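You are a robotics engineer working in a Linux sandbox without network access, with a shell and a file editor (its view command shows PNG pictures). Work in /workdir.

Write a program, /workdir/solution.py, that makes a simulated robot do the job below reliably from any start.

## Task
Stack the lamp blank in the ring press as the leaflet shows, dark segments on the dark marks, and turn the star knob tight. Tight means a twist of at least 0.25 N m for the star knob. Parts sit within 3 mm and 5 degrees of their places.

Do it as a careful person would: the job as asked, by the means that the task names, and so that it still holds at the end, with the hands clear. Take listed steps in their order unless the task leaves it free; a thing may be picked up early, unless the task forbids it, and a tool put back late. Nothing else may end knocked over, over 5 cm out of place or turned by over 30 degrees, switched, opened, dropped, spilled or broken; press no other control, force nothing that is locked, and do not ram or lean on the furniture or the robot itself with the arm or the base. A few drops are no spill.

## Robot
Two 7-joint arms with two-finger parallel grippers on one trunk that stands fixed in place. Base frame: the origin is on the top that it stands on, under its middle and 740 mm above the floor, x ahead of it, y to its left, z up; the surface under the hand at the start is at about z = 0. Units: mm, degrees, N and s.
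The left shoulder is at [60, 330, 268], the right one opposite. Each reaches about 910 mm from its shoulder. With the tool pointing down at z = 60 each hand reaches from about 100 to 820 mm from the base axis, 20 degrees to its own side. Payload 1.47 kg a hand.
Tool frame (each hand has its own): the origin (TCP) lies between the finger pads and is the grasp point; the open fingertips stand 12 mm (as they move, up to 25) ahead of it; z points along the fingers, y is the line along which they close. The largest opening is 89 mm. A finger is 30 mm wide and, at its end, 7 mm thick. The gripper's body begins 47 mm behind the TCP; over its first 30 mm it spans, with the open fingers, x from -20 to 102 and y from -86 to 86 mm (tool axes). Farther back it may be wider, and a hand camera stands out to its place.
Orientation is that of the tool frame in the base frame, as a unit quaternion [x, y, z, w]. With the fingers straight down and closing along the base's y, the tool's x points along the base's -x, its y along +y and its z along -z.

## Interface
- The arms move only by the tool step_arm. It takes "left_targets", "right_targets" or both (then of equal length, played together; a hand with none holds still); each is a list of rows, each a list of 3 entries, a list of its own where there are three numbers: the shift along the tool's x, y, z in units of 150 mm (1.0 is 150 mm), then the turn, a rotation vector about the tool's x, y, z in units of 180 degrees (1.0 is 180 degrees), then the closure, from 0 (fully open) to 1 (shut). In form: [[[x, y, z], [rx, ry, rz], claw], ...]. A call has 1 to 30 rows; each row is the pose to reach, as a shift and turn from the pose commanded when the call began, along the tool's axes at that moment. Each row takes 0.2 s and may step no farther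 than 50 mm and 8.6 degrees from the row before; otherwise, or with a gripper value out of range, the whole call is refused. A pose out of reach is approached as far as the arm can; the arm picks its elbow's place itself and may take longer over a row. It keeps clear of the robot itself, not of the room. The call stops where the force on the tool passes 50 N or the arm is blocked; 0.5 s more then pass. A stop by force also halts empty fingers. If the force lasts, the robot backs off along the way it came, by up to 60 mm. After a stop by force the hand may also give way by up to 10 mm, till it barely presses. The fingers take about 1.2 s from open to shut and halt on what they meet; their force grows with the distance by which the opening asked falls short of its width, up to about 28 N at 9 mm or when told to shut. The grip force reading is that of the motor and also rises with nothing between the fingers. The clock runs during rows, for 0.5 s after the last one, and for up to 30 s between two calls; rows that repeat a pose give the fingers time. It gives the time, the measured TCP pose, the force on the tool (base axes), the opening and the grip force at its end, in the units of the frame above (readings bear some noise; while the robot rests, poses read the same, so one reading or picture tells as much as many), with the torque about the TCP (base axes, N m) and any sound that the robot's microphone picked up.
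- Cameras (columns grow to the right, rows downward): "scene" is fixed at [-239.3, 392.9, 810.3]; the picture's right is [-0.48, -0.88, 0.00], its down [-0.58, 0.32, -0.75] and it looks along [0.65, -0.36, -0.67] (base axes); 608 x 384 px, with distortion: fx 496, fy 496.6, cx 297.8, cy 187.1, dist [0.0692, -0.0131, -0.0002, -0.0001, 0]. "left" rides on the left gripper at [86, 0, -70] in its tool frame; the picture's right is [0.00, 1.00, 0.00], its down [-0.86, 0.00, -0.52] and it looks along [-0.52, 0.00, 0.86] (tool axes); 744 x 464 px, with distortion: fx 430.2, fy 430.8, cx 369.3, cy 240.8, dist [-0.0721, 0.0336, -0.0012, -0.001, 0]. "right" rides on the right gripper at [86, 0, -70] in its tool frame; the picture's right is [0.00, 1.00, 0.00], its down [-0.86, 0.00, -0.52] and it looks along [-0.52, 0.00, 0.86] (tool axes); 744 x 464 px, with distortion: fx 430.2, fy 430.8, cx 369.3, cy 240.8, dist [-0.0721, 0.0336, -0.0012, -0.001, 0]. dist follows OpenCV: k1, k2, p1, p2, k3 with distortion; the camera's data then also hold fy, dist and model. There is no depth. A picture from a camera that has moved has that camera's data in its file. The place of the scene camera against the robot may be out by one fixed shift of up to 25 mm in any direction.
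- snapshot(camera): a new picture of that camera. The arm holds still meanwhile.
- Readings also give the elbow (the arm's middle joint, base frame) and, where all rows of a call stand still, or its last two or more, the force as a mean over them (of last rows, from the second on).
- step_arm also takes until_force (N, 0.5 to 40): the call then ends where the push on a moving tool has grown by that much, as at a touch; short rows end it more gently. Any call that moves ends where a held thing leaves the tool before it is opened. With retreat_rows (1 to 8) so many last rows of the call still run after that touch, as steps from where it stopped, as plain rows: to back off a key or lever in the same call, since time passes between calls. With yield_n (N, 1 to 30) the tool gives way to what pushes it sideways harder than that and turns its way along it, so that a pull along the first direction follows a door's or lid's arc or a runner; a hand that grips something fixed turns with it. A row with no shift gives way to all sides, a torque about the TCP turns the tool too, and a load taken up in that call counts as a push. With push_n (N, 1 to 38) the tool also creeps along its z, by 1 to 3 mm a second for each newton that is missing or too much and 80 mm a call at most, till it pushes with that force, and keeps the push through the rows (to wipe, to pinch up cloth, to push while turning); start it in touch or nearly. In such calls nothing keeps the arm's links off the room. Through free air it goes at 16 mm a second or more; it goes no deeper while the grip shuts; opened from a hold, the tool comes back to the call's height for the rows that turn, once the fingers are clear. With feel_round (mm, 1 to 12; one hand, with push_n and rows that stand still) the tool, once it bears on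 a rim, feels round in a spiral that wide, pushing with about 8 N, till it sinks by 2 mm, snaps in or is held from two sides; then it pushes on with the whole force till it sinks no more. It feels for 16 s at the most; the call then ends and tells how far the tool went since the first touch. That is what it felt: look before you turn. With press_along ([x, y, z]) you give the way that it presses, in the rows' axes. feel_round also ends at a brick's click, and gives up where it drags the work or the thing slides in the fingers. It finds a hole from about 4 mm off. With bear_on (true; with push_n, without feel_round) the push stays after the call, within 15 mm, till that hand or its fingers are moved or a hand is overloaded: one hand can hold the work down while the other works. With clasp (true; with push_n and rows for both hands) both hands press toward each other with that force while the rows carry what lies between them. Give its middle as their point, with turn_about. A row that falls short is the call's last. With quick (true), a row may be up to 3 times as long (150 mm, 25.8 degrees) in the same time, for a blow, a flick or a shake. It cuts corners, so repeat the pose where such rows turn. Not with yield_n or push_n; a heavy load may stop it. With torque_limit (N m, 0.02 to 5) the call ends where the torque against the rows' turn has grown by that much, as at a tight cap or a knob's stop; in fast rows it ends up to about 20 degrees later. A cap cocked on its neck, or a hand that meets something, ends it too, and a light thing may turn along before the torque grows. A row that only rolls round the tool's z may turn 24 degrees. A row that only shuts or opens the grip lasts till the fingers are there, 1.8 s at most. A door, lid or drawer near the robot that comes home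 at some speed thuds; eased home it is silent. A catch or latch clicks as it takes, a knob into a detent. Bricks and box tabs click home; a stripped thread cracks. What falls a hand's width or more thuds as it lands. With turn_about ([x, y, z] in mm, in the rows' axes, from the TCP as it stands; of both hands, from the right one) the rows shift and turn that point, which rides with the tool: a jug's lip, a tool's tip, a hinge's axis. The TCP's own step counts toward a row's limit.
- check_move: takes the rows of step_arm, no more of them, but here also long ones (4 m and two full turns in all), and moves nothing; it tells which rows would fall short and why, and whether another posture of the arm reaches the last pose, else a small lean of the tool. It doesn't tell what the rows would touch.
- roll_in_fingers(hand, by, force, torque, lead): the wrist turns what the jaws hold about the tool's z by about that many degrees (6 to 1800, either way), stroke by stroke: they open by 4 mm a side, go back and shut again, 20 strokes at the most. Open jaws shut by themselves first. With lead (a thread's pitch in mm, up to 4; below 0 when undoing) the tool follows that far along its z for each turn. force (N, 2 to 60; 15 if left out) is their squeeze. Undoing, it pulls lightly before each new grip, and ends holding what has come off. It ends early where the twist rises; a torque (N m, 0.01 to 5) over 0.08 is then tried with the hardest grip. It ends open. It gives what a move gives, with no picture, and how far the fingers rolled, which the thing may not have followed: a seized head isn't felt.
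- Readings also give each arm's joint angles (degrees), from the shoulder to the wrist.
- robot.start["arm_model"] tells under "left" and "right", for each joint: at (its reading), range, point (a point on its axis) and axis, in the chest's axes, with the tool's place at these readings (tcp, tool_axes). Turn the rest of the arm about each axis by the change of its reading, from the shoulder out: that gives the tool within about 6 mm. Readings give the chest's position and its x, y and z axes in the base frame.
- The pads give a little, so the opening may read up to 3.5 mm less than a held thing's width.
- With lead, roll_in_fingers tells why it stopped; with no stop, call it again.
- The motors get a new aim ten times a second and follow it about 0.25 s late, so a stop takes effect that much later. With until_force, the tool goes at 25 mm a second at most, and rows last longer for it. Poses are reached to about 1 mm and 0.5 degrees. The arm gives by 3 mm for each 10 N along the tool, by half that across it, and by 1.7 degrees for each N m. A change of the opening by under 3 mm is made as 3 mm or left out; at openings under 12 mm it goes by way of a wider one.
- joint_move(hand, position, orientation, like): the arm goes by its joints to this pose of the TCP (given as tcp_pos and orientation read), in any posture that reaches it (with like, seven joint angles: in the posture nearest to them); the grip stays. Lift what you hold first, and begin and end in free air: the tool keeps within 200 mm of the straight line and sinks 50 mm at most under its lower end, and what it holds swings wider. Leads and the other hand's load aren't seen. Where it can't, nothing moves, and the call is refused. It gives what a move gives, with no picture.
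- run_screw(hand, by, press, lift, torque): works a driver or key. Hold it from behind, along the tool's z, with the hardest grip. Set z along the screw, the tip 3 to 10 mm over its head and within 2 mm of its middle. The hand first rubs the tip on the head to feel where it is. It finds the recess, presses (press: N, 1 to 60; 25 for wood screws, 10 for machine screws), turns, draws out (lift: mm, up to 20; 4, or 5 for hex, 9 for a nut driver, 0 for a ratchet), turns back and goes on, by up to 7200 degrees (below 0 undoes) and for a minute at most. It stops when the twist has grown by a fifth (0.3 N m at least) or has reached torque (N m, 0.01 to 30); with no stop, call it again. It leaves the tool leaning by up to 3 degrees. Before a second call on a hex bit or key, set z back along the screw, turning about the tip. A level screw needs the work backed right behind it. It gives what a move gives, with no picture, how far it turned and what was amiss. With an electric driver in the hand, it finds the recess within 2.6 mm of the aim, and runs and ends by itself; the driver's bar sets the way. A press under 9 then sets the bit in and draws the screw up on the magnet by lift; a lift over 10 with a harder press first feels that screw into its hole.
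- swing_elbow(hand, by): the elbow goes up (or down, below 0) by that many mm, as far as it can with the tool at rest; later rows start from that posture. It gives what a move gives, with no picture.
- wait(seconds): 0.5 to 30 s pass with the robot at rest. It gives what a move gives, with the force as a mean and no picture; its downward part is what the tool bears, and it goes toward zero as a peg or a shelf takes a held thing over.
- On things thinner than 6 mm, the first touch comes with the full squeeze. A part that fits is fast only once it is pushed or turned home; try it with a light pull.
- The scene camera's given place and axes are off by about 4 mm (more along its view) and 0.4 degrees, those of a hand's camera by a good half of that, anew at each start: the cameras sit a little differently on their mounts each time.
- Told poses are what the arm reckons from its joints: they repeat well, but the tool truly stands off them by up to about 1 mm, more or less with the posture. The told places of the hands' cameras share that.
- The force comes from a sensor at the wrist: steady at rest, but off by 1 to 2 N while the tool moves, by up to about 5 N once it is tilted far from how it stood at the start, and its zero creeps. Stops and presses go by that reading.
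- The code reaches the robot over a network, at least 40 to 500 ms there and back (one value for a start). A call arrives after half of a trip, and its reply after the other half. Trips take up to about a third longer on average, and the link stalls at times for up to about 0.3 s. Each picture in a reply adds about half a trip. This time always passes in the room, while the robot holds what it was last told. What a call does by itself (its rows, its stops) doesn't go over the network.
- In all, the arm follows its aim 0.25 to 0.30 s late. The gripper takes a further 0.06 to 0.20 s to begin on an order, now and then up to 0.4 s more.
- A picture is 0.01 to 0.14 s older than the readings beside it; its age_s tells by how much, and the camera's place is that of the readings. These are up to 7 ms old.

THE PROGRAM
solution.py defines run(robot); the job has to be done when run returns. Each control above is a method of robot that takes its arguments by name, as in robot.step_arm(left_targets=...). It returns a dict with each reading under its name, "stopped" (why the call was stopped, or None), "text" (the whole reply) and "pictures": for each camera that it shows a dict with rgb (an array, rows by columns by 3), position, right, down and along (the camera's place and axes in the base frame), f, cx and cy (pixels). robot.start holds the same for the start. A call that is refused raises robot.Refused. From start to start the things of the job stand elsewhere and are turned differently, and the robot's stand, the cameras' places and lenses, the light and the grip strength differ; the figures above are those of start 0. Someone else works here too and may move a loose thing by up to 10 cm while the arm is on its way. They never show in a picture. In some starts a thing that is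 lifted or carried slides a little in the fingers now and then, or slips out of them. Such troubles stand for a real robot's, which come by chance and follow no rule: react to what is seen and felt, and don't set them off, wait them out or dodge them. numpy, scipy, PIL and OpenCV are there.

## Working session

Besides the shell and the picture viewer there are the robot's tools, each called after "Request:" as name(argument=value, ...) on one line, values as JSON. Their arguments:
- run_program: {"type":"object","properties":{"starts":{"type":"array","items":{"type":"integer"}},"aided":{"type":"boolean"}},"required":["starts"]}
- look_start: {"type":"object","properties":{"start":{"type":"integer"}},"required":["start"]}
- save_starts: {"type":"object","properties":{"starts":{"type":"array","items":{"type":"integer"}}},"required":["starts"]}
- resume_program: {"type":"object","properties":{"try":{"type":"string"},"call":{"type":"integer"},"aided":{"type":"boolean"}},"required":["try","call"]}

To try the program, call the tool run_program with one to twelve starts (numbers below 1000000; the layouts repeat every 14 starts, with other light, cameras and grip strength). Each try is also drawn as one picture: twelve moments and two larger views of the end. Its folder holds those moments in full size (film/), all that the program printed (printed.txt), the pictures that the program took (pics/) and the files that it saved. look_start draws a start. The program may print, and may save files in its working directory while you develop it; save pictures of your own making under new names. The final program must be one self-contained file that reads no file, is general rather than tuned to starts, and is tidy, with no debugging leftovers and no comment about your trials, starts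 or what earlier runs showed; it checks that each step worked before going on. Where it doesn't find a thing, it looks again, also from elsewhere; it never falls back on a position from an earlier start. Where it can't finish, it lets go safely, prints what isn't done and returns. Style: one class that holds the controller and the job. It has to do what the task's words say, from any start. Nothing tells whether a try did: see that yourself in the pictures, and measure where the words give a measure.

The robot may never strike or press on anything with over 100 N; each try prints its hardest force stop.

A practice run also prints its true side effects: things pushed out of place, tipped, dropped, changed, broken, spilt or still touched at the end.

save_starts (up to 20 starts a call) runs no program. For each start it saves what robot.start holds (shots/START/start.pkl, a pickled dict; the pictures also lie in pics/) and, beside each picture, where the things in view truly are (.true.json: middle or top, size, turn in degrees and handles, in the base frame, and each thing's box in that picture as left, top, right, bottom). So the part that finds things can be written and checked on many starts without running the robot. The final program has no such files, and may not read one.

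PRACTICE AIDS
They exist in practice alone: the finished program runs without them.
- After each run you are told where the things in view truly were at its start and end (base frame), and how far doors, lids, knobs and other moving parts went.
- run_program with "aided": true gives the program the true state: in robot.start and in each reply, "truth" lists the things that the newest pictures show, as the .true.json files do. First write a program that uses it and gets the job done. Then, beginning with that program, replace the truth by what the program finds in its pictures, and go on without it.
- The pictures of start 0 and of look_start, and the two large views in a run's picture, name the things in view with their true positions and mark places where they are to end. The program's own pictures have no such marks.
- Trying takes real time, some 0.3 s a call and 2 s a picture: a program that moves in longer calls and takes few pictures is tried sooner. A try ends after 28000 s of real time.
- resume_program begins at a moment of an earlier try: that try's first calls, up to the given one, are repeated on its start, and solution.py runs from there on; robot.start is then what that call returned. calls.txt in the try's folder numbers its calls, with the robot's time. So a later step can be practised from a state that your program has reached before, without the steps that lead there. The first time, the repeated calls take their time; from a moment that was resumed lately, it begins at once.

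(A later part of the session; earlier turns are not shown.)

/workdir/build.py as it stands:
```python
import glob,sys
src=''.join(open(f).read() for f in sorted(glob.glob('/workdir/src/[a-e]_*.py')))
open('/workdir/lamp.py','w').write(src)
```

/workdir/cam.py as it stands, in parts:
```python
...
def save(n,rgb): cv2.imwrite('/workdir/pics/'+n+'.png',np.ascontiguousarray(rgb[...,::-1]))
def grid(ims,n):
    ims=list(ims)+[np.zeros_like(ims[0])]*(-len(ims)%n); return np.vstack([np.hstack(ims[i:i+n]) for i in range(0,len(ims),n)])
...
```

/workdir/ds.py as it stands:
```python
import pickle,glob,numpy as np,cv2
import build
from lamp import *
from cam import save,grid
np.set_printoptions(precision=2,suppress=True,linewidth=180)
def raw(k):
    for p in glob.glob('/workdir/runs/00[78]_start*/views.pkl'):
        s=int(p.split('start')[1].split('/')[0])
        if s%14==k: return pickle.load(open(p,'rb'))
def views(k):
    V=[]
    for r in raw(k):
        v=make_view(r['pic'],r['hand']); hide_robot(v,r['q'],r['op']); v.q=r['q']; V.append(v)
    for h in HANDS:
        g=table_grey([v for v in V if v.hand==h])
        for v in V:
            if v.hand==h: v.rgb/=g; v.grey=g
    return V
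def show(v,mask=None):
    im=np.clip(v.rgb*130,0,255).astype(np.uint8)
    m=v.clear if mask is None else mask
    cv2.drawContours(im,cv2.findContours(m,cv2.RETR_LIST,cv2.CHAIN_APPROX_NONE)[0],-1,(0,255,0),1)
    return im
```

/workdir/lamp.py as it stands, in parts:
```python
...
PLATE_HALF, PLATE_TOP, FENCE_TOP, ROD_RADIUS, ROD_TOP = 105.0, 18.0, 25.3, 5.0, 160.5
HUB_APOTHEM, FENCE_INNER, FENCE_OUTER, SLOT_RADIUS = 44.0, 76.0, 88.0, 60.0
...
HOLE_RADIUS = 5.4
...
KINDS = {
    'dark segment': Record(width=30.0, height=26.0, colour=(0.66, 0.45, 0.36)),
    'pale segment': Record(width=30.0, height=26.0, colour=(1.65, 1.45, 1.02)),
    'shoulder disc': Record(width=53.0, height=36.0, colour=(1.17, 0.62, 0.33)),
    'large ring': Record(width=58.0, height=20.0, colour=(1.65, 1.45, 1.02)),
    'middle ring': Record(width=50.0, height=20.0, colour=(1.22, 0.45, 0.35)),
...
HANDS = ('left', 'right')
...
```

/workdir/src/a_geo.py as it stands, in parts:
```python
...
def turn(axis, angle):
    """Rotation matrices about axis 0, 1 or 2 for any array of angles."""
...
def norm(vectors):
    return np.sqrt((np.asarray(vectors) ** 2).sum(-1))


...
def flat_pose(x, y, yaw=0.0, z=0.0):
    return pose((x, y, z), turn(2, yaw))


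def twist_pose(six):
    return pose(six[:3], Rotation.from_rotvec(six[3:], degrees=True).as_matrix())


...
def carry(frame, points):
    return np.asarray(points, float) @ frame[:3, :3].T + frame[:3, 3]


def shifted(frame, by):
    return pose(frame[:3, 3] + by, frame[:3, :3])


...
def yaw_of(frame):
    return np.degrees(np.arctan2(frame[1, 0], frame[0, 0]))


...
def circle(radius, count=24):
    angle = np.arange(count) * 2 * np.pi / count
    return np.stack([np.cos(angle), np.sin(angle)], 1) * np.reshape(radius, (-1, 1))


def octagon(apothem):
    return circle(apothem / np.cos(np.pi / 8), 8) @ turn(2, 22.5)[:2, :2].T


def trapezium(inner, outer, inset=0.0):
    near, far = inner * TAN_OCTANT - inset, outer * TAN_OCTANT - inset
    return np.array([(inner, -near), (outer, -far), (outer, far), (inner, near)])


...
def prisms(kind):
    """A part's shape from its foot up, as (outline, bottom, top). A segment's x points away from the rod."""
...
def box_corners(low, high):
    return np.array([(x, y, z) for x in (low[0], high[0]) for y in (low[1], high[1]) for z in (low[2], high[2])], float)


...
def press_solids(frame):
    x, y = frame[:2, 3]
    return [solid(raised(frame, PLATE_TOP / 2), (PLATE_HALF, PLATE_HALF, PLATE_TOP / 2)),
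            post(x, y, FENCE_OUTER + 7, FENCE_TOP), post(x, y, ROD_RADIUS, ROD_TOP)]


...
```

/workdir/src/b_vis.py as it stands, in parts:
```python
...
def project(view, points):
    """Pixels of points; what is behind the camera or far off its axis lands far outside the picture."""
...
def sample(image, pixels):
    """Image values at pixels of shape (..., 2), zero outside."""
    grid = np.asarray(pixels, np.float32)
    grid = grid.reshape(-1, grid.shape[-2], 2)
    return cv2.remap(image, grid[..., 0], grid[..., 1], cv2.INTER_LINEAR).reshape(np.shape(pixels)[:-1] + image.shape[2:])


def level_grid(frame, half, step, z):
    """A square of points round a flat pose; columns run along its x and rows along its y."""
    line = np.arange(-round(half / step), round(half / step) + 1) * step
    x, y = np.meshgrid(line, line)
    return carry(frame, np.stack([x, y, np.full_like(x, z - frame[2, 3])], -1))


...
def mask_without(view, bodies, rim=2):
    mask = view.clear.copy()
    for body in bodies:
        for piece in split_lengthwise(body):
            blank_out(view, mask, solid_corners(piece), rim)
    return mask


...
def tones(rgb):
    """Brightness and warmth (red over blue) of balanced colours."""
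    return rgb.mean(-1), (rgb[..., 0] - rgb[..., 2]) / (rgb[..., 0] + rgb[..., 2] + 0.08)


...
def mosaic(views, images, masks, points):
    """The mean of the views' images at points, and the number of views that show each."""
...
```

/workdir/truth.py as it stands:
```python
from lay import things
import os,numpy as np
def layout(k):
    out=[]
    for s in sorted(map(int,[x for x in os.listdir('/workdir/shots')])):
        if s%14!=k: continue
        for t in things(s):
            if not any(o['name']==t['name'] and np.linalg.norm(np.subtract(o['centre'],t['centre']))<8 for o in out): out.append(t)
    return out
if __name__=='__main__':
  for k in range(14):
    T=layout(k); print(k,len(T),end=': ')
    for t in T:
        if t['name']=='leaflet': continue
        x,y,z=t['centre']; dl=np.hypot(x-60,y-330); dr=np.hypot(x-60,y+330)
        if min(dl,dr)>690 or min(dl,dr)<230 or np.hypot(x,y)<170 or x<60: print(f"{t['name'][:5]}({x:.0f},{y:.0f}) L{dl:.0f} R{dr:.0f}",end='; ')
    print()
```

View /workdir/pics/a.png

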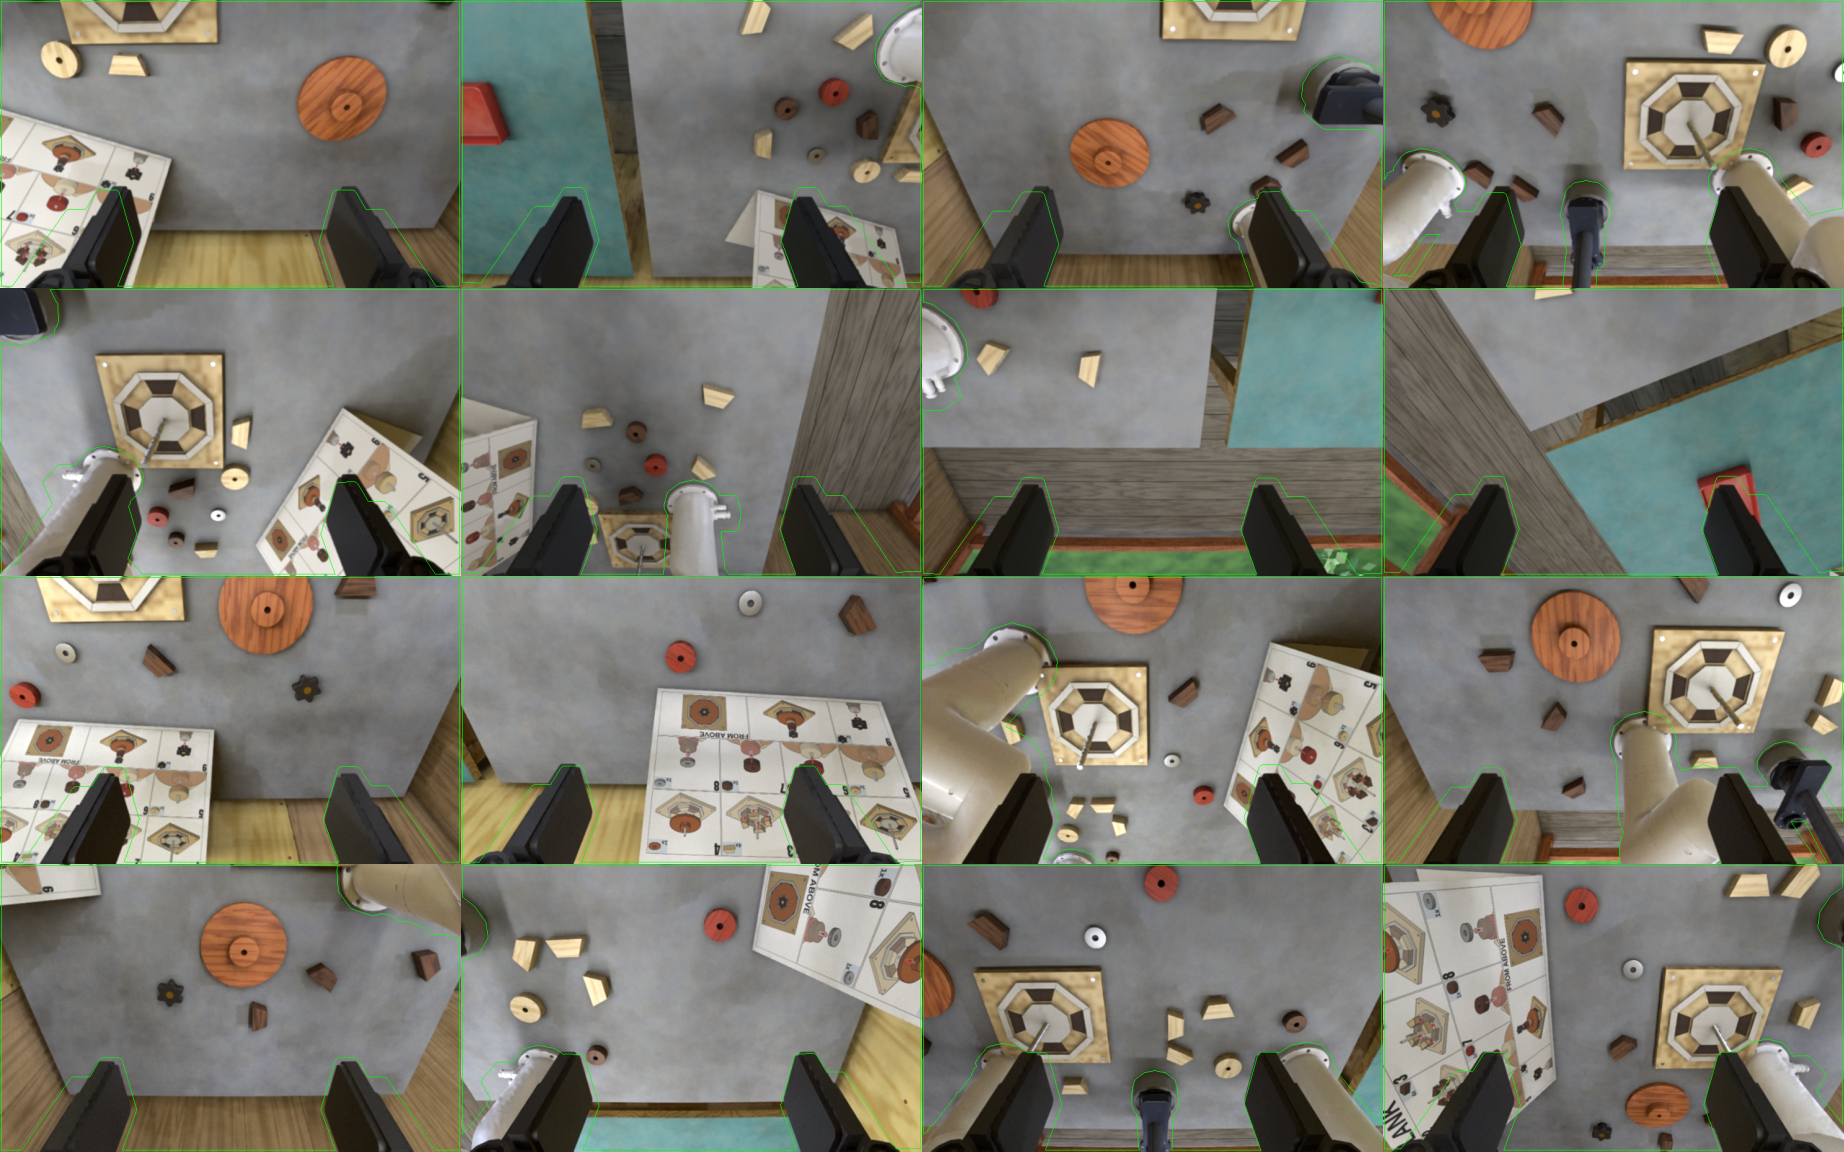

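```bash
cd /workdir; cat > src/c_fit.py <<'E'


# ---------------------------------------------------------------- fitting shapes to the edges in pictures

def edges_of(outline, z, spacing, contrast=(0, 0, 0), side=0):
    """Points along a counter-clockwise outline, as rows of place, direction, contrast and side.

    The contrast is the colour inside less that outside, zero where it is unknown. The side tells when the edge is
    used: 1 where the wall under it faces the camera, -1 where it faces away, 0 always.
    """
    rows = []
    for start, end in zip(outline, np.roll(outline, -1, 0)):
        length = norm(end - start)
        count = max(1, int(length / spacing))
        rows += [(*(start + (end - start) * (k + 1) / (count + 1)), z, *((end - start) / length), 0, *contrast, side)
                 for k in range(count)]
    return np.array(rows)


def press_edges():
    marks = [edges_of(trapezium(47, 73, 2) @ turn(2, 90 * k)[:2, :2].T, PLATE_TOP, 3, (-0.6, -0.6, -0.5)) for k in range(4)]
    marks = np.vstack(marks)
    marks = marks[np.abs((marks[:, :2] * marks[:, 3:5]).sum(1)) > 0.9 * norm(marks[:, :2])]
    pale = (-0.2, 0.1, 0.97)
    return np.vstack([marks, edges_of(octagon(HUB_APOTHEM), FENCE_TOP, 4, pale, -1),
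                      edges_of(octagon(FENCE_INNER)[::-1], FENCE_TOP, 6, pale, -1),
                      edges_of(octagon(FENCE_OUTER), FENCE_TOP, 6, pale, -1),
                      edges_of(box_corners((-1, -1, 0), (1, 1, 0))[[0, 4, 6, 2], :2] * PLATE_HALF, PLATE_TOP, 8,
                               (0.8, 0.4, -0.45), -1)])


def part_edges(kind):
    """The upper edges of a part, and the lower ones where their walls show."""
    rows = []
    for outline, bottom, top in prisms(kind)[-1:] if kind == 'star knob' else prisms(kind):
        rows += [edges_of(outline, top, 2.5), edges_of(outline, bottom, 5, side=1)]
    if 'segment' not in kind:
        rows.append(edges_of(circle(7 if kind == 'star knob' else HOLE_RADIUS, 20), KINDS[kind].height, 2.5))
    return np.vstack(rows)


def edge_offsets(view, mask, frame, edges, reach):
    """Looks for each edge point within reach pixels. Gives the points found, the change of their picture's
    place per mm of shift, and how many pixels off they were seen; also how many points were looked for."""
    points, along = carry(frame, edges[:, :3]), edges[:, 3:6] @ frame[:3, :3].T
    outward = np.cross(along, frame[:3, 2])
    sight = view.frame[:3, 3] - points
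    facing = (sight * outward).sum(1) / norm(sight)
    pixels = project(view, points)
    slope = np.stack([project(view, points + step) - pixels for step in np.eye(3) * 0.1], -1) / 0.1
    normal = np.einsum('nij,nj->ni', slope, along)[:, ::-1] * (1, -1)
    normal *= np.sign(np.einsum('ni,nij,nj->n', normal, slope, outward))[:, None] / (norm(normal)[:, None] + 1e-9)
    steps = np.arange(-reach - 1.5, reach + 1.51, 0.5)
    trace = pixels[:, None] + normal[:, None] * steps[:, None]
    used = (sample(mask, trace).min(1) > 0) & np.choose(edges[:, 9].astype(int) + 1, [facing < 0.02, True, facing > 0.15])
    if not used.any():
        return np.zeros((0, 3)), np.zeros((0, 3)), np.zeros(0), 0
    profile, contrast = sample(view.rgb, trace[used]), edges[used, 6:9]
    drop = (profile[:, :-4] - profile[:, 4:]) / np.sqrt(profile.mean((1, 2), keepdims=True) + 0.05)
    strength = np.where(contrast.any(1)[:, None], np.einsum('nsc,nc->ns', drop, contrast), norm(drop))
    middle, steps = strength[:, 1:-1], steps[3:-3]
    peaks = (middle >= strength[:, :-2]) & (middle >= strength[:, 2:]) & (middle > 0.07)
    best = (peaks * np.sqrt(np.abs(middle)) * np.exp(-0.7 * (steps / reach) ** 2)).argmax(1)
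    rows = np.arange(len(best))
    before, peak, after = (strength[rows, best + k] for k in range(3))
    offset = steps[best] + 0.25 * (before - after) / np.minimum(before - 2 * peak + after, -1e-6)
    found = peaks[rows, best]
    return points[used][found], np.einsum('ni,nij->nj', normal, slope)[used][found], offset[found], int(used.sum())


def motion_rows(frame, points, slopes):
    """Pixels per mm and per degree of a motion of the points along and about a frame's axes."""
    return np.c_[slopes @ frame[:3, :3], np.radians(np.cross(points - frame[:3, 3], slopes)) @ frame[:3, :3]]


def robust_step(rows, offsets, so_far, spread, scale):
    """Least squares that distrusts large offsets and keeps the whole change near zero by its spread."""
    step, pull = np.zeros(len(spread)), 1 / np.asarray(spread, float) ** 2
    for softness in (3, 2, 1, 1):
        weight = 1 / (1 + ((offsets - rows @ step) / (scale * softness)) ** 2) ** 2
        step = np.linalg.solve((rows.T * weight) @ rows + np.diag(pull), (rows.T * weight) @ offsets - pull * so_far)
    return step


ON_TABLE = (8, 8, 1e-3, 1e-3, 1e-3, 15)


def fit_edges(views, masks, edges, frame, spread=ON_TABLE, reaches=(6, 4, 3, 2, 2)):
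    """Moves a shape onto its edges. Gives its pose, the share of its edge points that agree and their number."""
    change, agreeing, sought = np.zeros(6), 0, 0
    for reach in reaches:
        moved = frame @ twist_pose(change)
        found = [edge_offsets(view, mask, moved, edges, reach) for view, mask in zip(views, masks)]
        points, slopes, offsets = (np.concatenate([item[k] for item in found]) for k in range(3))
        rows = motion_rows(moved, points, slopes)
        step = robust_step(rows, offsets, change, spread, 0.5 + 0.25 * reach)
        change += step
        agreeing, sought = int((np.abs(offsets - rows @ step) < 1.2).sum()), sum(item[3] for item in found)
    return frame @ twist_pose(change), agreeing / max(sought, 1), agreeing


def fit_mounts(views, masks, press, mounts, reaches):
    """Fits the press and the two cameras' mounts to all views together; each view may be shifted a little."""
    edges = press_edges()
    spread = np.r_[ON_TABLE, np.tile([0.5, 0.5, 0.5, 0.1, 0.1, 0.1], 2), np.full(3 * len(views), 0.12)]
    change = np.r_[np.zeros(6), mounts['left'], mounts['right'], np.zeros(3 * len(views))]
    for reach in reaches:
        moved, blocks, all_offsets = press @ twist_pose(change[:6]), [], []
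        for k, (view, mask) in enumerate(zip(views, masks)):
            mount, own = slice(6, 12) if view.hand == 'left' else slice(12, 18), slice(18 + 3 * k, 21 + 3 * k)
            view.frame = view.told @ twist_pose(change[mount])
            points, slopes, offsets, _ = edge_offsets(view, mask, shifted(moved, change[own]), edges, reach)
            block = np.zeros((len(offsets), len(change)))
            block[:, :6], block[:, own] = motion_rows(moved, points, slopes), slopes
            block[:, mount] = -motion_rows(view.frame, points, slopes)
            blocks.append(block)
            all_offsets.append(offsets)
        change += robust_step(np.vstack(blocks), np.concatenate(all_offsets), change, spread, 0.5 + 0.25 * reach)
    fit_mounts.own = change[18:].reshape(-1, 3); fit_mounts.res = [(len(o), np.median(abs(o)) if len(o) else 0) for o in all_offsets]
    return press @ twist_pose(change[:6]), {'left': change[6:12], 'right': change[12:18]}


def find_press(views):
    """The press as the best match of its top in the views' common picture of that level, or None."""
    step, origin = 3.0, flat_pose(250, 0)
    points = level_grid(origin, 810, step, PLATE_TOP)
    picture, count = mosaic(views, [view.rgb for view in views], [view.clear for view in views], points)
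    picture = np.where(count[..., None] > 0, picture, 1).astype(np.float32)
    best = (0.45, None)
    for yaw in range(-45, 45, 5):
        top = np.ones((77, 77, 3), np.float32)
        square = box_corners((-1, -1, 0), (1, 1, 0))[[0, 4, 6, 2], :2] * PLATE_HALF
        wood, plastic, mark = (1.5, 1.3, 0.8), (1.45, 1.4, 1.3), (0.5, 0.42, 0.36)
        layers = [(square, 0, wood), (octagon(FENCE_OUTER), 0, plastic), (octagon(FENCE_INNER), 0, wood),
                  (octagon(HUB_APOTHEM), 0, plastic)] + [(trapezium(47, 73, 2), 90 * k, mark) for k in range(4)]
        for outline, angle, colour in layers:
            corners = outline @ turn(2, yaw + angle)[:2, :2].T / step + 38
            cv2.fillPoly(top, [np.round(corners * 16).astype(np.int32)], colour, shift=4)
        _, score, _, (column, row) = cv2.minMaxLoc(cv2.matchTemplate(picture, top, cv2.TM_CCOEFF_NORMED))
        if score > best[0]:
            best = (score, flat_pose(*points[row + 38, column + 38, :2], yaw))
    find_press.score = best[0]
    return best[1]
E
cat > t1.py <<'E'
from ds import *
import time
from truth import layout
for k in range(14):
    V=views(k); t=time.time(); P=find_press(V); t1=time.time()
    M={h:np.zeros(6) for h in HANDS}
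    masks=[mask_without(v,press_solids(P)[2:]) for v in V]
    P2,M=fit_mounts(V,masks,P,M,(7,6,4,3,2,2))
    print(k,round(find_press.score,2),P[:2,3],yaw_of(P).round(1),P2[:2,3],yaw_of(P2).round(2),M['left'],M['right'],np.round([t1-t,time.time()-t1],2))
    print('   ',np.abs(fit_mounts.own).max().round(2),[(n,float(round(m,2))) for n,m in fit_mounts.res])
E
python3 t1.py
```

```text
0 0.79 [460.  54.] 0.0 [461.37  54.25] -0.15 [ 0.43 -0.73 -0.11  0.21  0.13  0.04] [-0.22  0.15 -0.26 -0.11 -0.09  0.33] [0.86 0.06]
    0.12 [(219, 0.21), (225, 0.33), (96, 0.12), (85, 0.13), (217, 0.15), (0, 0.0), (76, 0.28), (214, 0.22)]
1 0.74 [ 196. -189.] 0.0 [ 195.97 -188.41] 0.03 [-0.67  1.08 -3.78 -0.32 -0.21 -0.12] [ 0.23  0.21 -0.22 -0.17  0.08 -0.1 ] [0.74 0.05]
    0.15 [(72, 0.36), (10, 0.07), (29, 0.31), (210, 0.57), (213, 0.56), (168, 0.21), (0, 0.0), (0, 0.0)]
2 0.74 [214.  84.] -45.0 [216.49  81.75] -45.19 [ 0.43  0.38 -4.47 -0.02  0.17  0.11] [-0.06 -0.53 -2.79 -0.01 -0.03  0.16] [0.73 0.06]
    0.13 [(88, 0.34), (0, 0.0), (31, 0.27), (248, 0.37), (243, 0.33), (1, 0.1), (216, 0.42), (207, 0.33)]
3 0.78 [409.  57.] 0.0 [410.19  55.61] 0.12 [ 1.87  0.07  1.85 -0.17  0.32  0.17] [ 0.44 -0.31 -0.93  0.14  0.15 -0.16] [0.75 0.06]
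    0.2 [(202, 0.51), (150, 0.13), (0, 0.0), (107, 0.65), (186, 0.22), (126, 0.18), (255, 0.2), (219, 0.14)]
4 0.77 [460.  54.] 0.0 [460.53  55.03] 0.04 [ 0.1   0.29 -0.48 -0.08  0.09 -0.07] [1.61 0.46 2.17 0.01 0.4  0.28] [0.74 0.06]
    0.19 [(255, 0.16), (215, 0.17), (129, 0.14), (114, 0.15), (228, 0.14), (0, 0.0), (131, 0.33), (222, 0.16)]
5 0.78 [409.  57.] 0.0 [409.78  55.16] -0.11 [-0.01  0.23 -3.33  0.04  0.   -0.  ] [-0.59  0.42 -2.02  0.05 -0.13 -0.  ] [0.76 0.06]
    0.13 [(253, 0.22), (205, 0.23), (96, 0.14), (154, 0.15), (213, 0.22), (0, 0.0), (122, 0.21), (212, 0.2)]
6 0.76 [295. 210.] 0.0 [295.52 210.21] -0.02 [-0.18  0.11 -0.1  -0.05 -0.08  0.01] [ 0.31 -0.33 -1.34  0.09 -0.08 -0.04] [0.68 0.05]
    0.09 [(88, 0.3), (121, 0.12), (119, 0.23), (0, 0.0), (0, 0.0), (29, 0.55), (222, 0.18), (242, 0.13)]
7 0.81 [439. -57.] 0.0 [439.23 -56.32] 0.11 [-0.33  0.63 -3.43  0.06 -0.14 -0.03] [-0.41  0.24 -4.03 -0.14  0.01 -0.07] [0.71 0.06]
    0.15 [(214, 0.29), (226, 0.47), (135, 0.14), (264, 0.17), (215, 0.16), (26, 0.1), (53, 0.26), (213, 0.6)]
8 0.72 [193. 210.] 0.0 [194.62 209.12] 0.19 [ 0.22  0.15 -1.44 -0.08  0.2  -0.2 ] [ 0.35  0.64 -1.42 -0.27  0.08 -0.26] [0.73 0.05]
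    0.09 [(86, 0.15), (0, 0.0), (225, 0.26), (219, 0.24), (0, 0.0), (0, 0.0), (193, 0.24), (207, 0.18)]
9 0.78 [460.  57.] 0.0 [460.03  54.95] 0.34 [ 0.98  1.25 -0.24 -0.34  0.39 -0.06] [-1.13  0.09 -0.03  0.06 -0.07 -0.3 ] [0.73 0.06]
    0.15 [(215, 0.17), (224, 0.29), (73, 0.17), (75, 0.16), (214, 0.14), (0, 0.0), (99, 0.29), (212, 0.15)]
10 0.8 [460.  54.] 0.0 [459.72  54.25] 0.13 [ 0.42  0.49 -2.96 -0.04  0.21 -0.13] [-0.43 -0.04 -2.    0.03 -0.07 -0.21] [0.74 0.05]
    0.14 [(215, 0.36), (224, 0.29), (69, 0.35), (69, 0.22), (216, 0.32), (26, 0.19), (105, 0.19), (213, 0.3)]
11 0.79 [460.  57.] 0.0 [459.65  54.87] -0.51 [-0.58  0.22 -1.9  -0.04 -0.27  0.38] [-0.2   0.48 -4.2  -0.01 -0.16  0.43] [0.7  0.06]
    0.19 [(209, 0.24), (225, 0.29), (64, 0.14), (67, 0.19), (217, 0.25), (41, 0.18), (119, 0.24), (213, 0.25)]
12 0.77 [442. -57.] 0.0 [440.55 -55.2 ] -0.24 [ 0.09 -0.02 -0.78 -0.03 -0.14  0.38] [-0.81  0.99 -2.05 -0.28 -0.15  0.11] [0.73 0.06]
    0.11 [(224, 0.23), (218, 0.19), (0, 0.0), (112, 0.16), (212, 0.15), (52, 0.18), (80, 0.15), (215, 0.18)]
13 0.77 [460.  54.] 0.0 [459.42  55.81] -0.12 [ 0.83  0.24 -2.65 -0.05  0.26 -0.17] [ 0.19 -0.36 -1.91  0.09  0.25 -0.35] [0.72 0.06]
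    0.18 [(224, 0.27), (225, 0.2), (0, 0.0), (17, 1.03), (212, 0.25), (41, 0.1), (110, 0.16), (214, 0.23)]
```

```bash
cd /workdir; cat > t2.py <<'E'
from ds import *
from truth import layout
ims=[]
for k in (1,7,11):
    V=views(k); P=find_press(V)
    M={h:np.zeros(6) for h in HANDS}
    masks=[mask_without(v,press_solids(P)[2:]) for v in V]
    P,M=fit_mounts(V,masks,P,M,(7,6,4,3,2,2,2,2,2,2))
    print(k,M,[(n,float(round(m,2))) for n,m in fit_mounts.res])
    for i in np.argsort([-n*m for n,m in fit_mounts.res])[:2]:
        v=V[i]; pts,sl,off,n=edge_offsets(v,masks[i],P,press_edges(),2)
        u=project(v,pts); c=project(v,carry(P,[0,0,18])); x0,y0=np.clip((c-120).astype(int),0,[744-240,464-240])
        im=cv2.resize(show(v)[y0:y0+240,x0:x0+240],None,fx=2.5,fy=2.5,interpolation=cv2.INTER_CUBIC)
        for p,s,o in zip(pts,sl,off):
            s2=s*[1,1,0]; a=(project(v,p)-[x0,y0]+.5)*2.5; b=(project(v,p+s2/(s2@s2)*o*10)-[x0,y0]+.5)*2.5
            cv2.line(im,tuple(a.astype(int)),tuple(b.astype(int)),(255,0,0) if o>0 else (0,0,255),1)
        ims.append(im)
save('a',grid(ims,3))
E
python3 t2.py
```

```text
1 {'left': array([-0.67,  1.07, -3.75, -0.32, -0.21, -0.12]), 'right': array([ 0.23,  0.21, -0.22, -0.17,  0.08, -0.1 ])} [(72, 0.35), (10, 0.07), (28, 0.3), (210, 0.57), (213, 0.56), (168, 0.2), (0, 0.0), (0, 0.0)]
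7 {'left': array([-0.33,  0.64, -3.44,  0.06, -0.14, -0.03]), 'right': array([-0.41,  0.24, -4.02, -0.14,  0.01, -0.07])} [(214, 0.29), (226, 0.45), (135, 0.13), (264, 0.17), (216, 0.17), (26, 0.1), (53, 0.26), (213, 0.62)]
11 {'left': array([-0.58,  0.22, -1.9 , -0.04, -0.27,  0.38]), 'right': array([-0.2 ,  0.48, -4.2 , -0.01, -0.16,  0.43])} [(209, 0.23), (225, 0.29), (64, 0.13), (67, 0.19), (217, 0.25), (41, 0.18), (119, 0.25), (213, 0.25)]
```

View /workdir/pics/a.png

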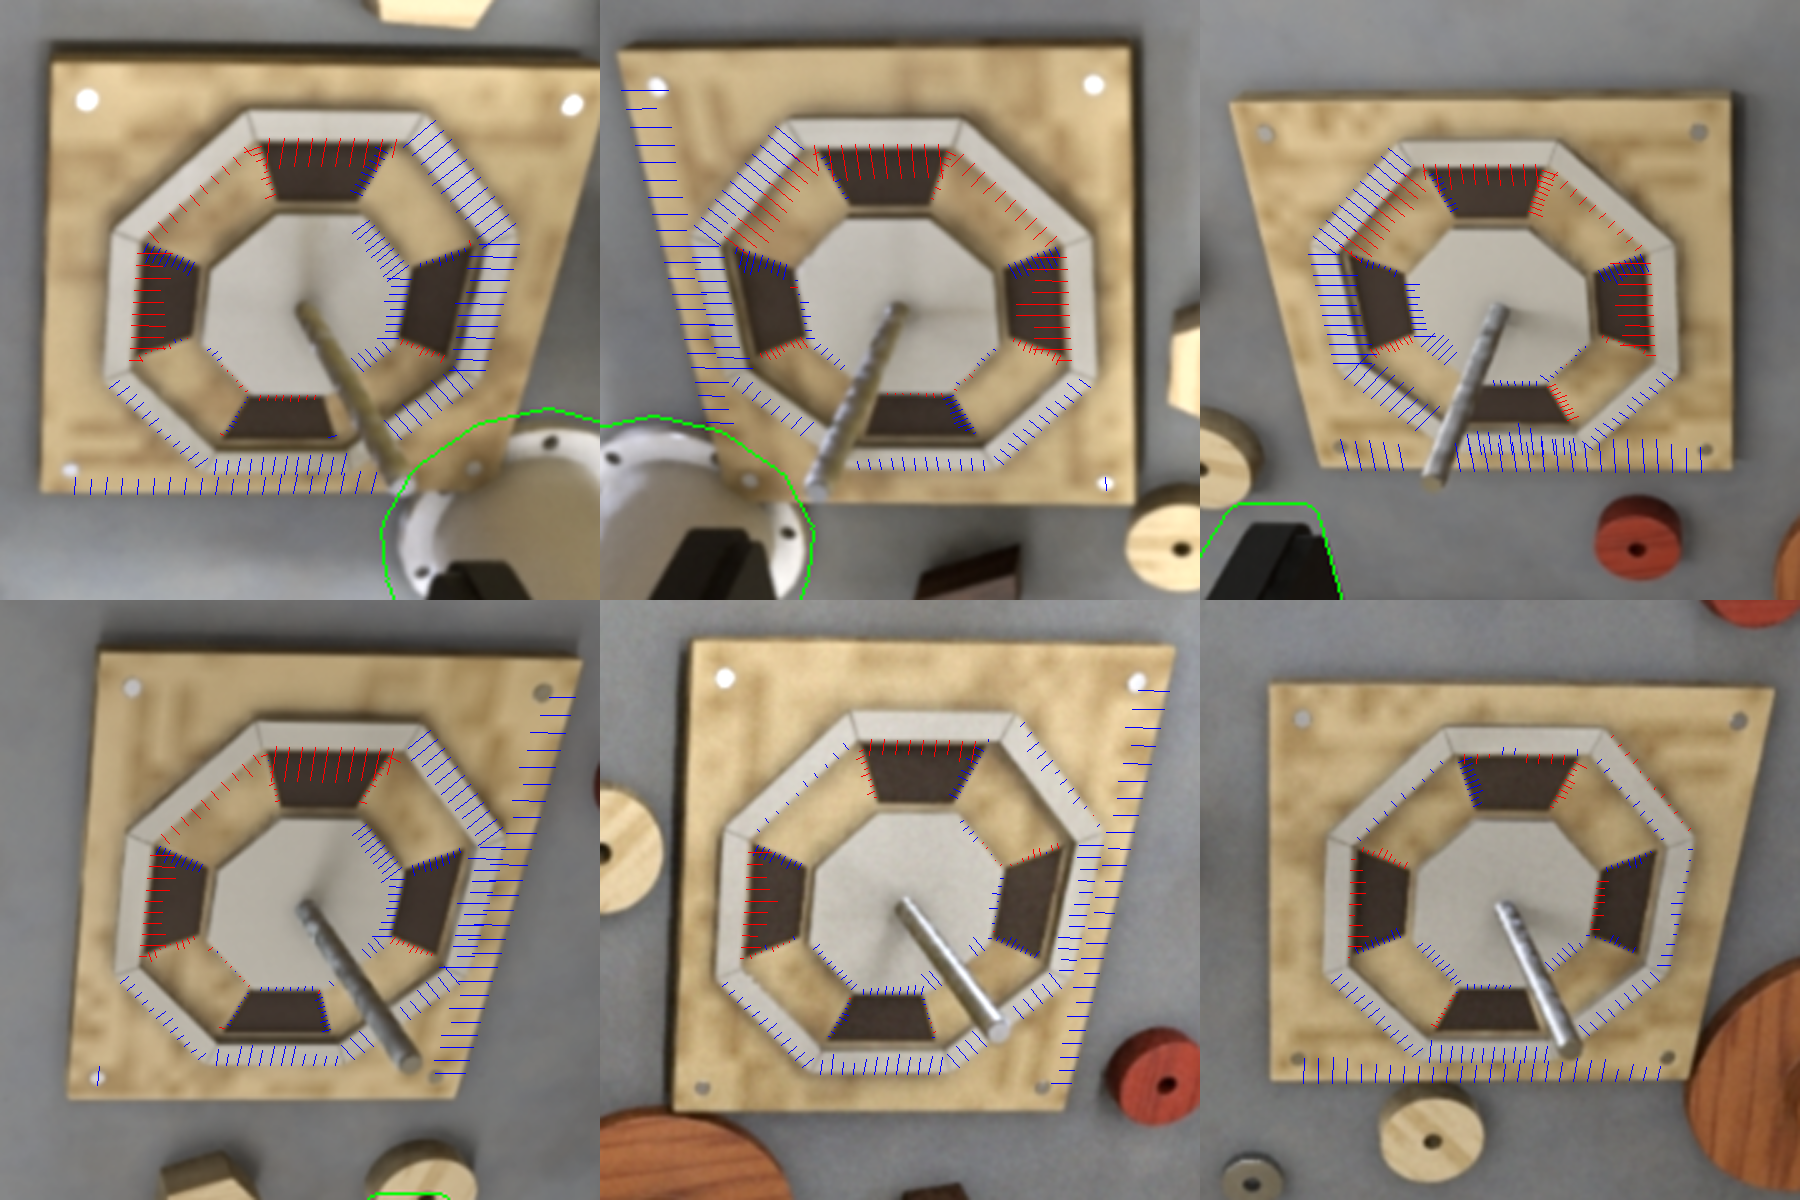

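```bash
cd /workdir; cat >> ds.py <<'E'
def calibrated(k):
    V=views(k); P=find_press(V); M={h:np.zeros(6) for h in HANDS}
    masks=[mask_without(v,press_solids(P)[2:]) for v in V]
    P,M=fit_mounts(V,masks,P,M,(7,6,4,3,2,2))
    return V,P
E
cat > t3.py <<'E'
from ds import *
ims=[]
for k in (0,1,2,3,6,7,8,12):
    V,P=calibrated(k)
    G=level_grid(P,900,4,0)
    pic,c=mosaic(V,[v.rgb for v in V],[v.clear for v in V],G)
    w,c=mosaic(V,[tones(v.rgb)[1] for v in V],[v.clear for v in V],G)
    ims.append(np.clip(pic*130,0,255).astype(np.uint8)[::-1])
    ims.append(cv2.applyColorMap(np.clip((w+.1)*500,0,255).astype(np.uint8),cv2.COLORMAP_JET)[::-1,:,::-1])
save('a',grid(ims,4))
E
python3 t3.py
```

```text
(no output)
```

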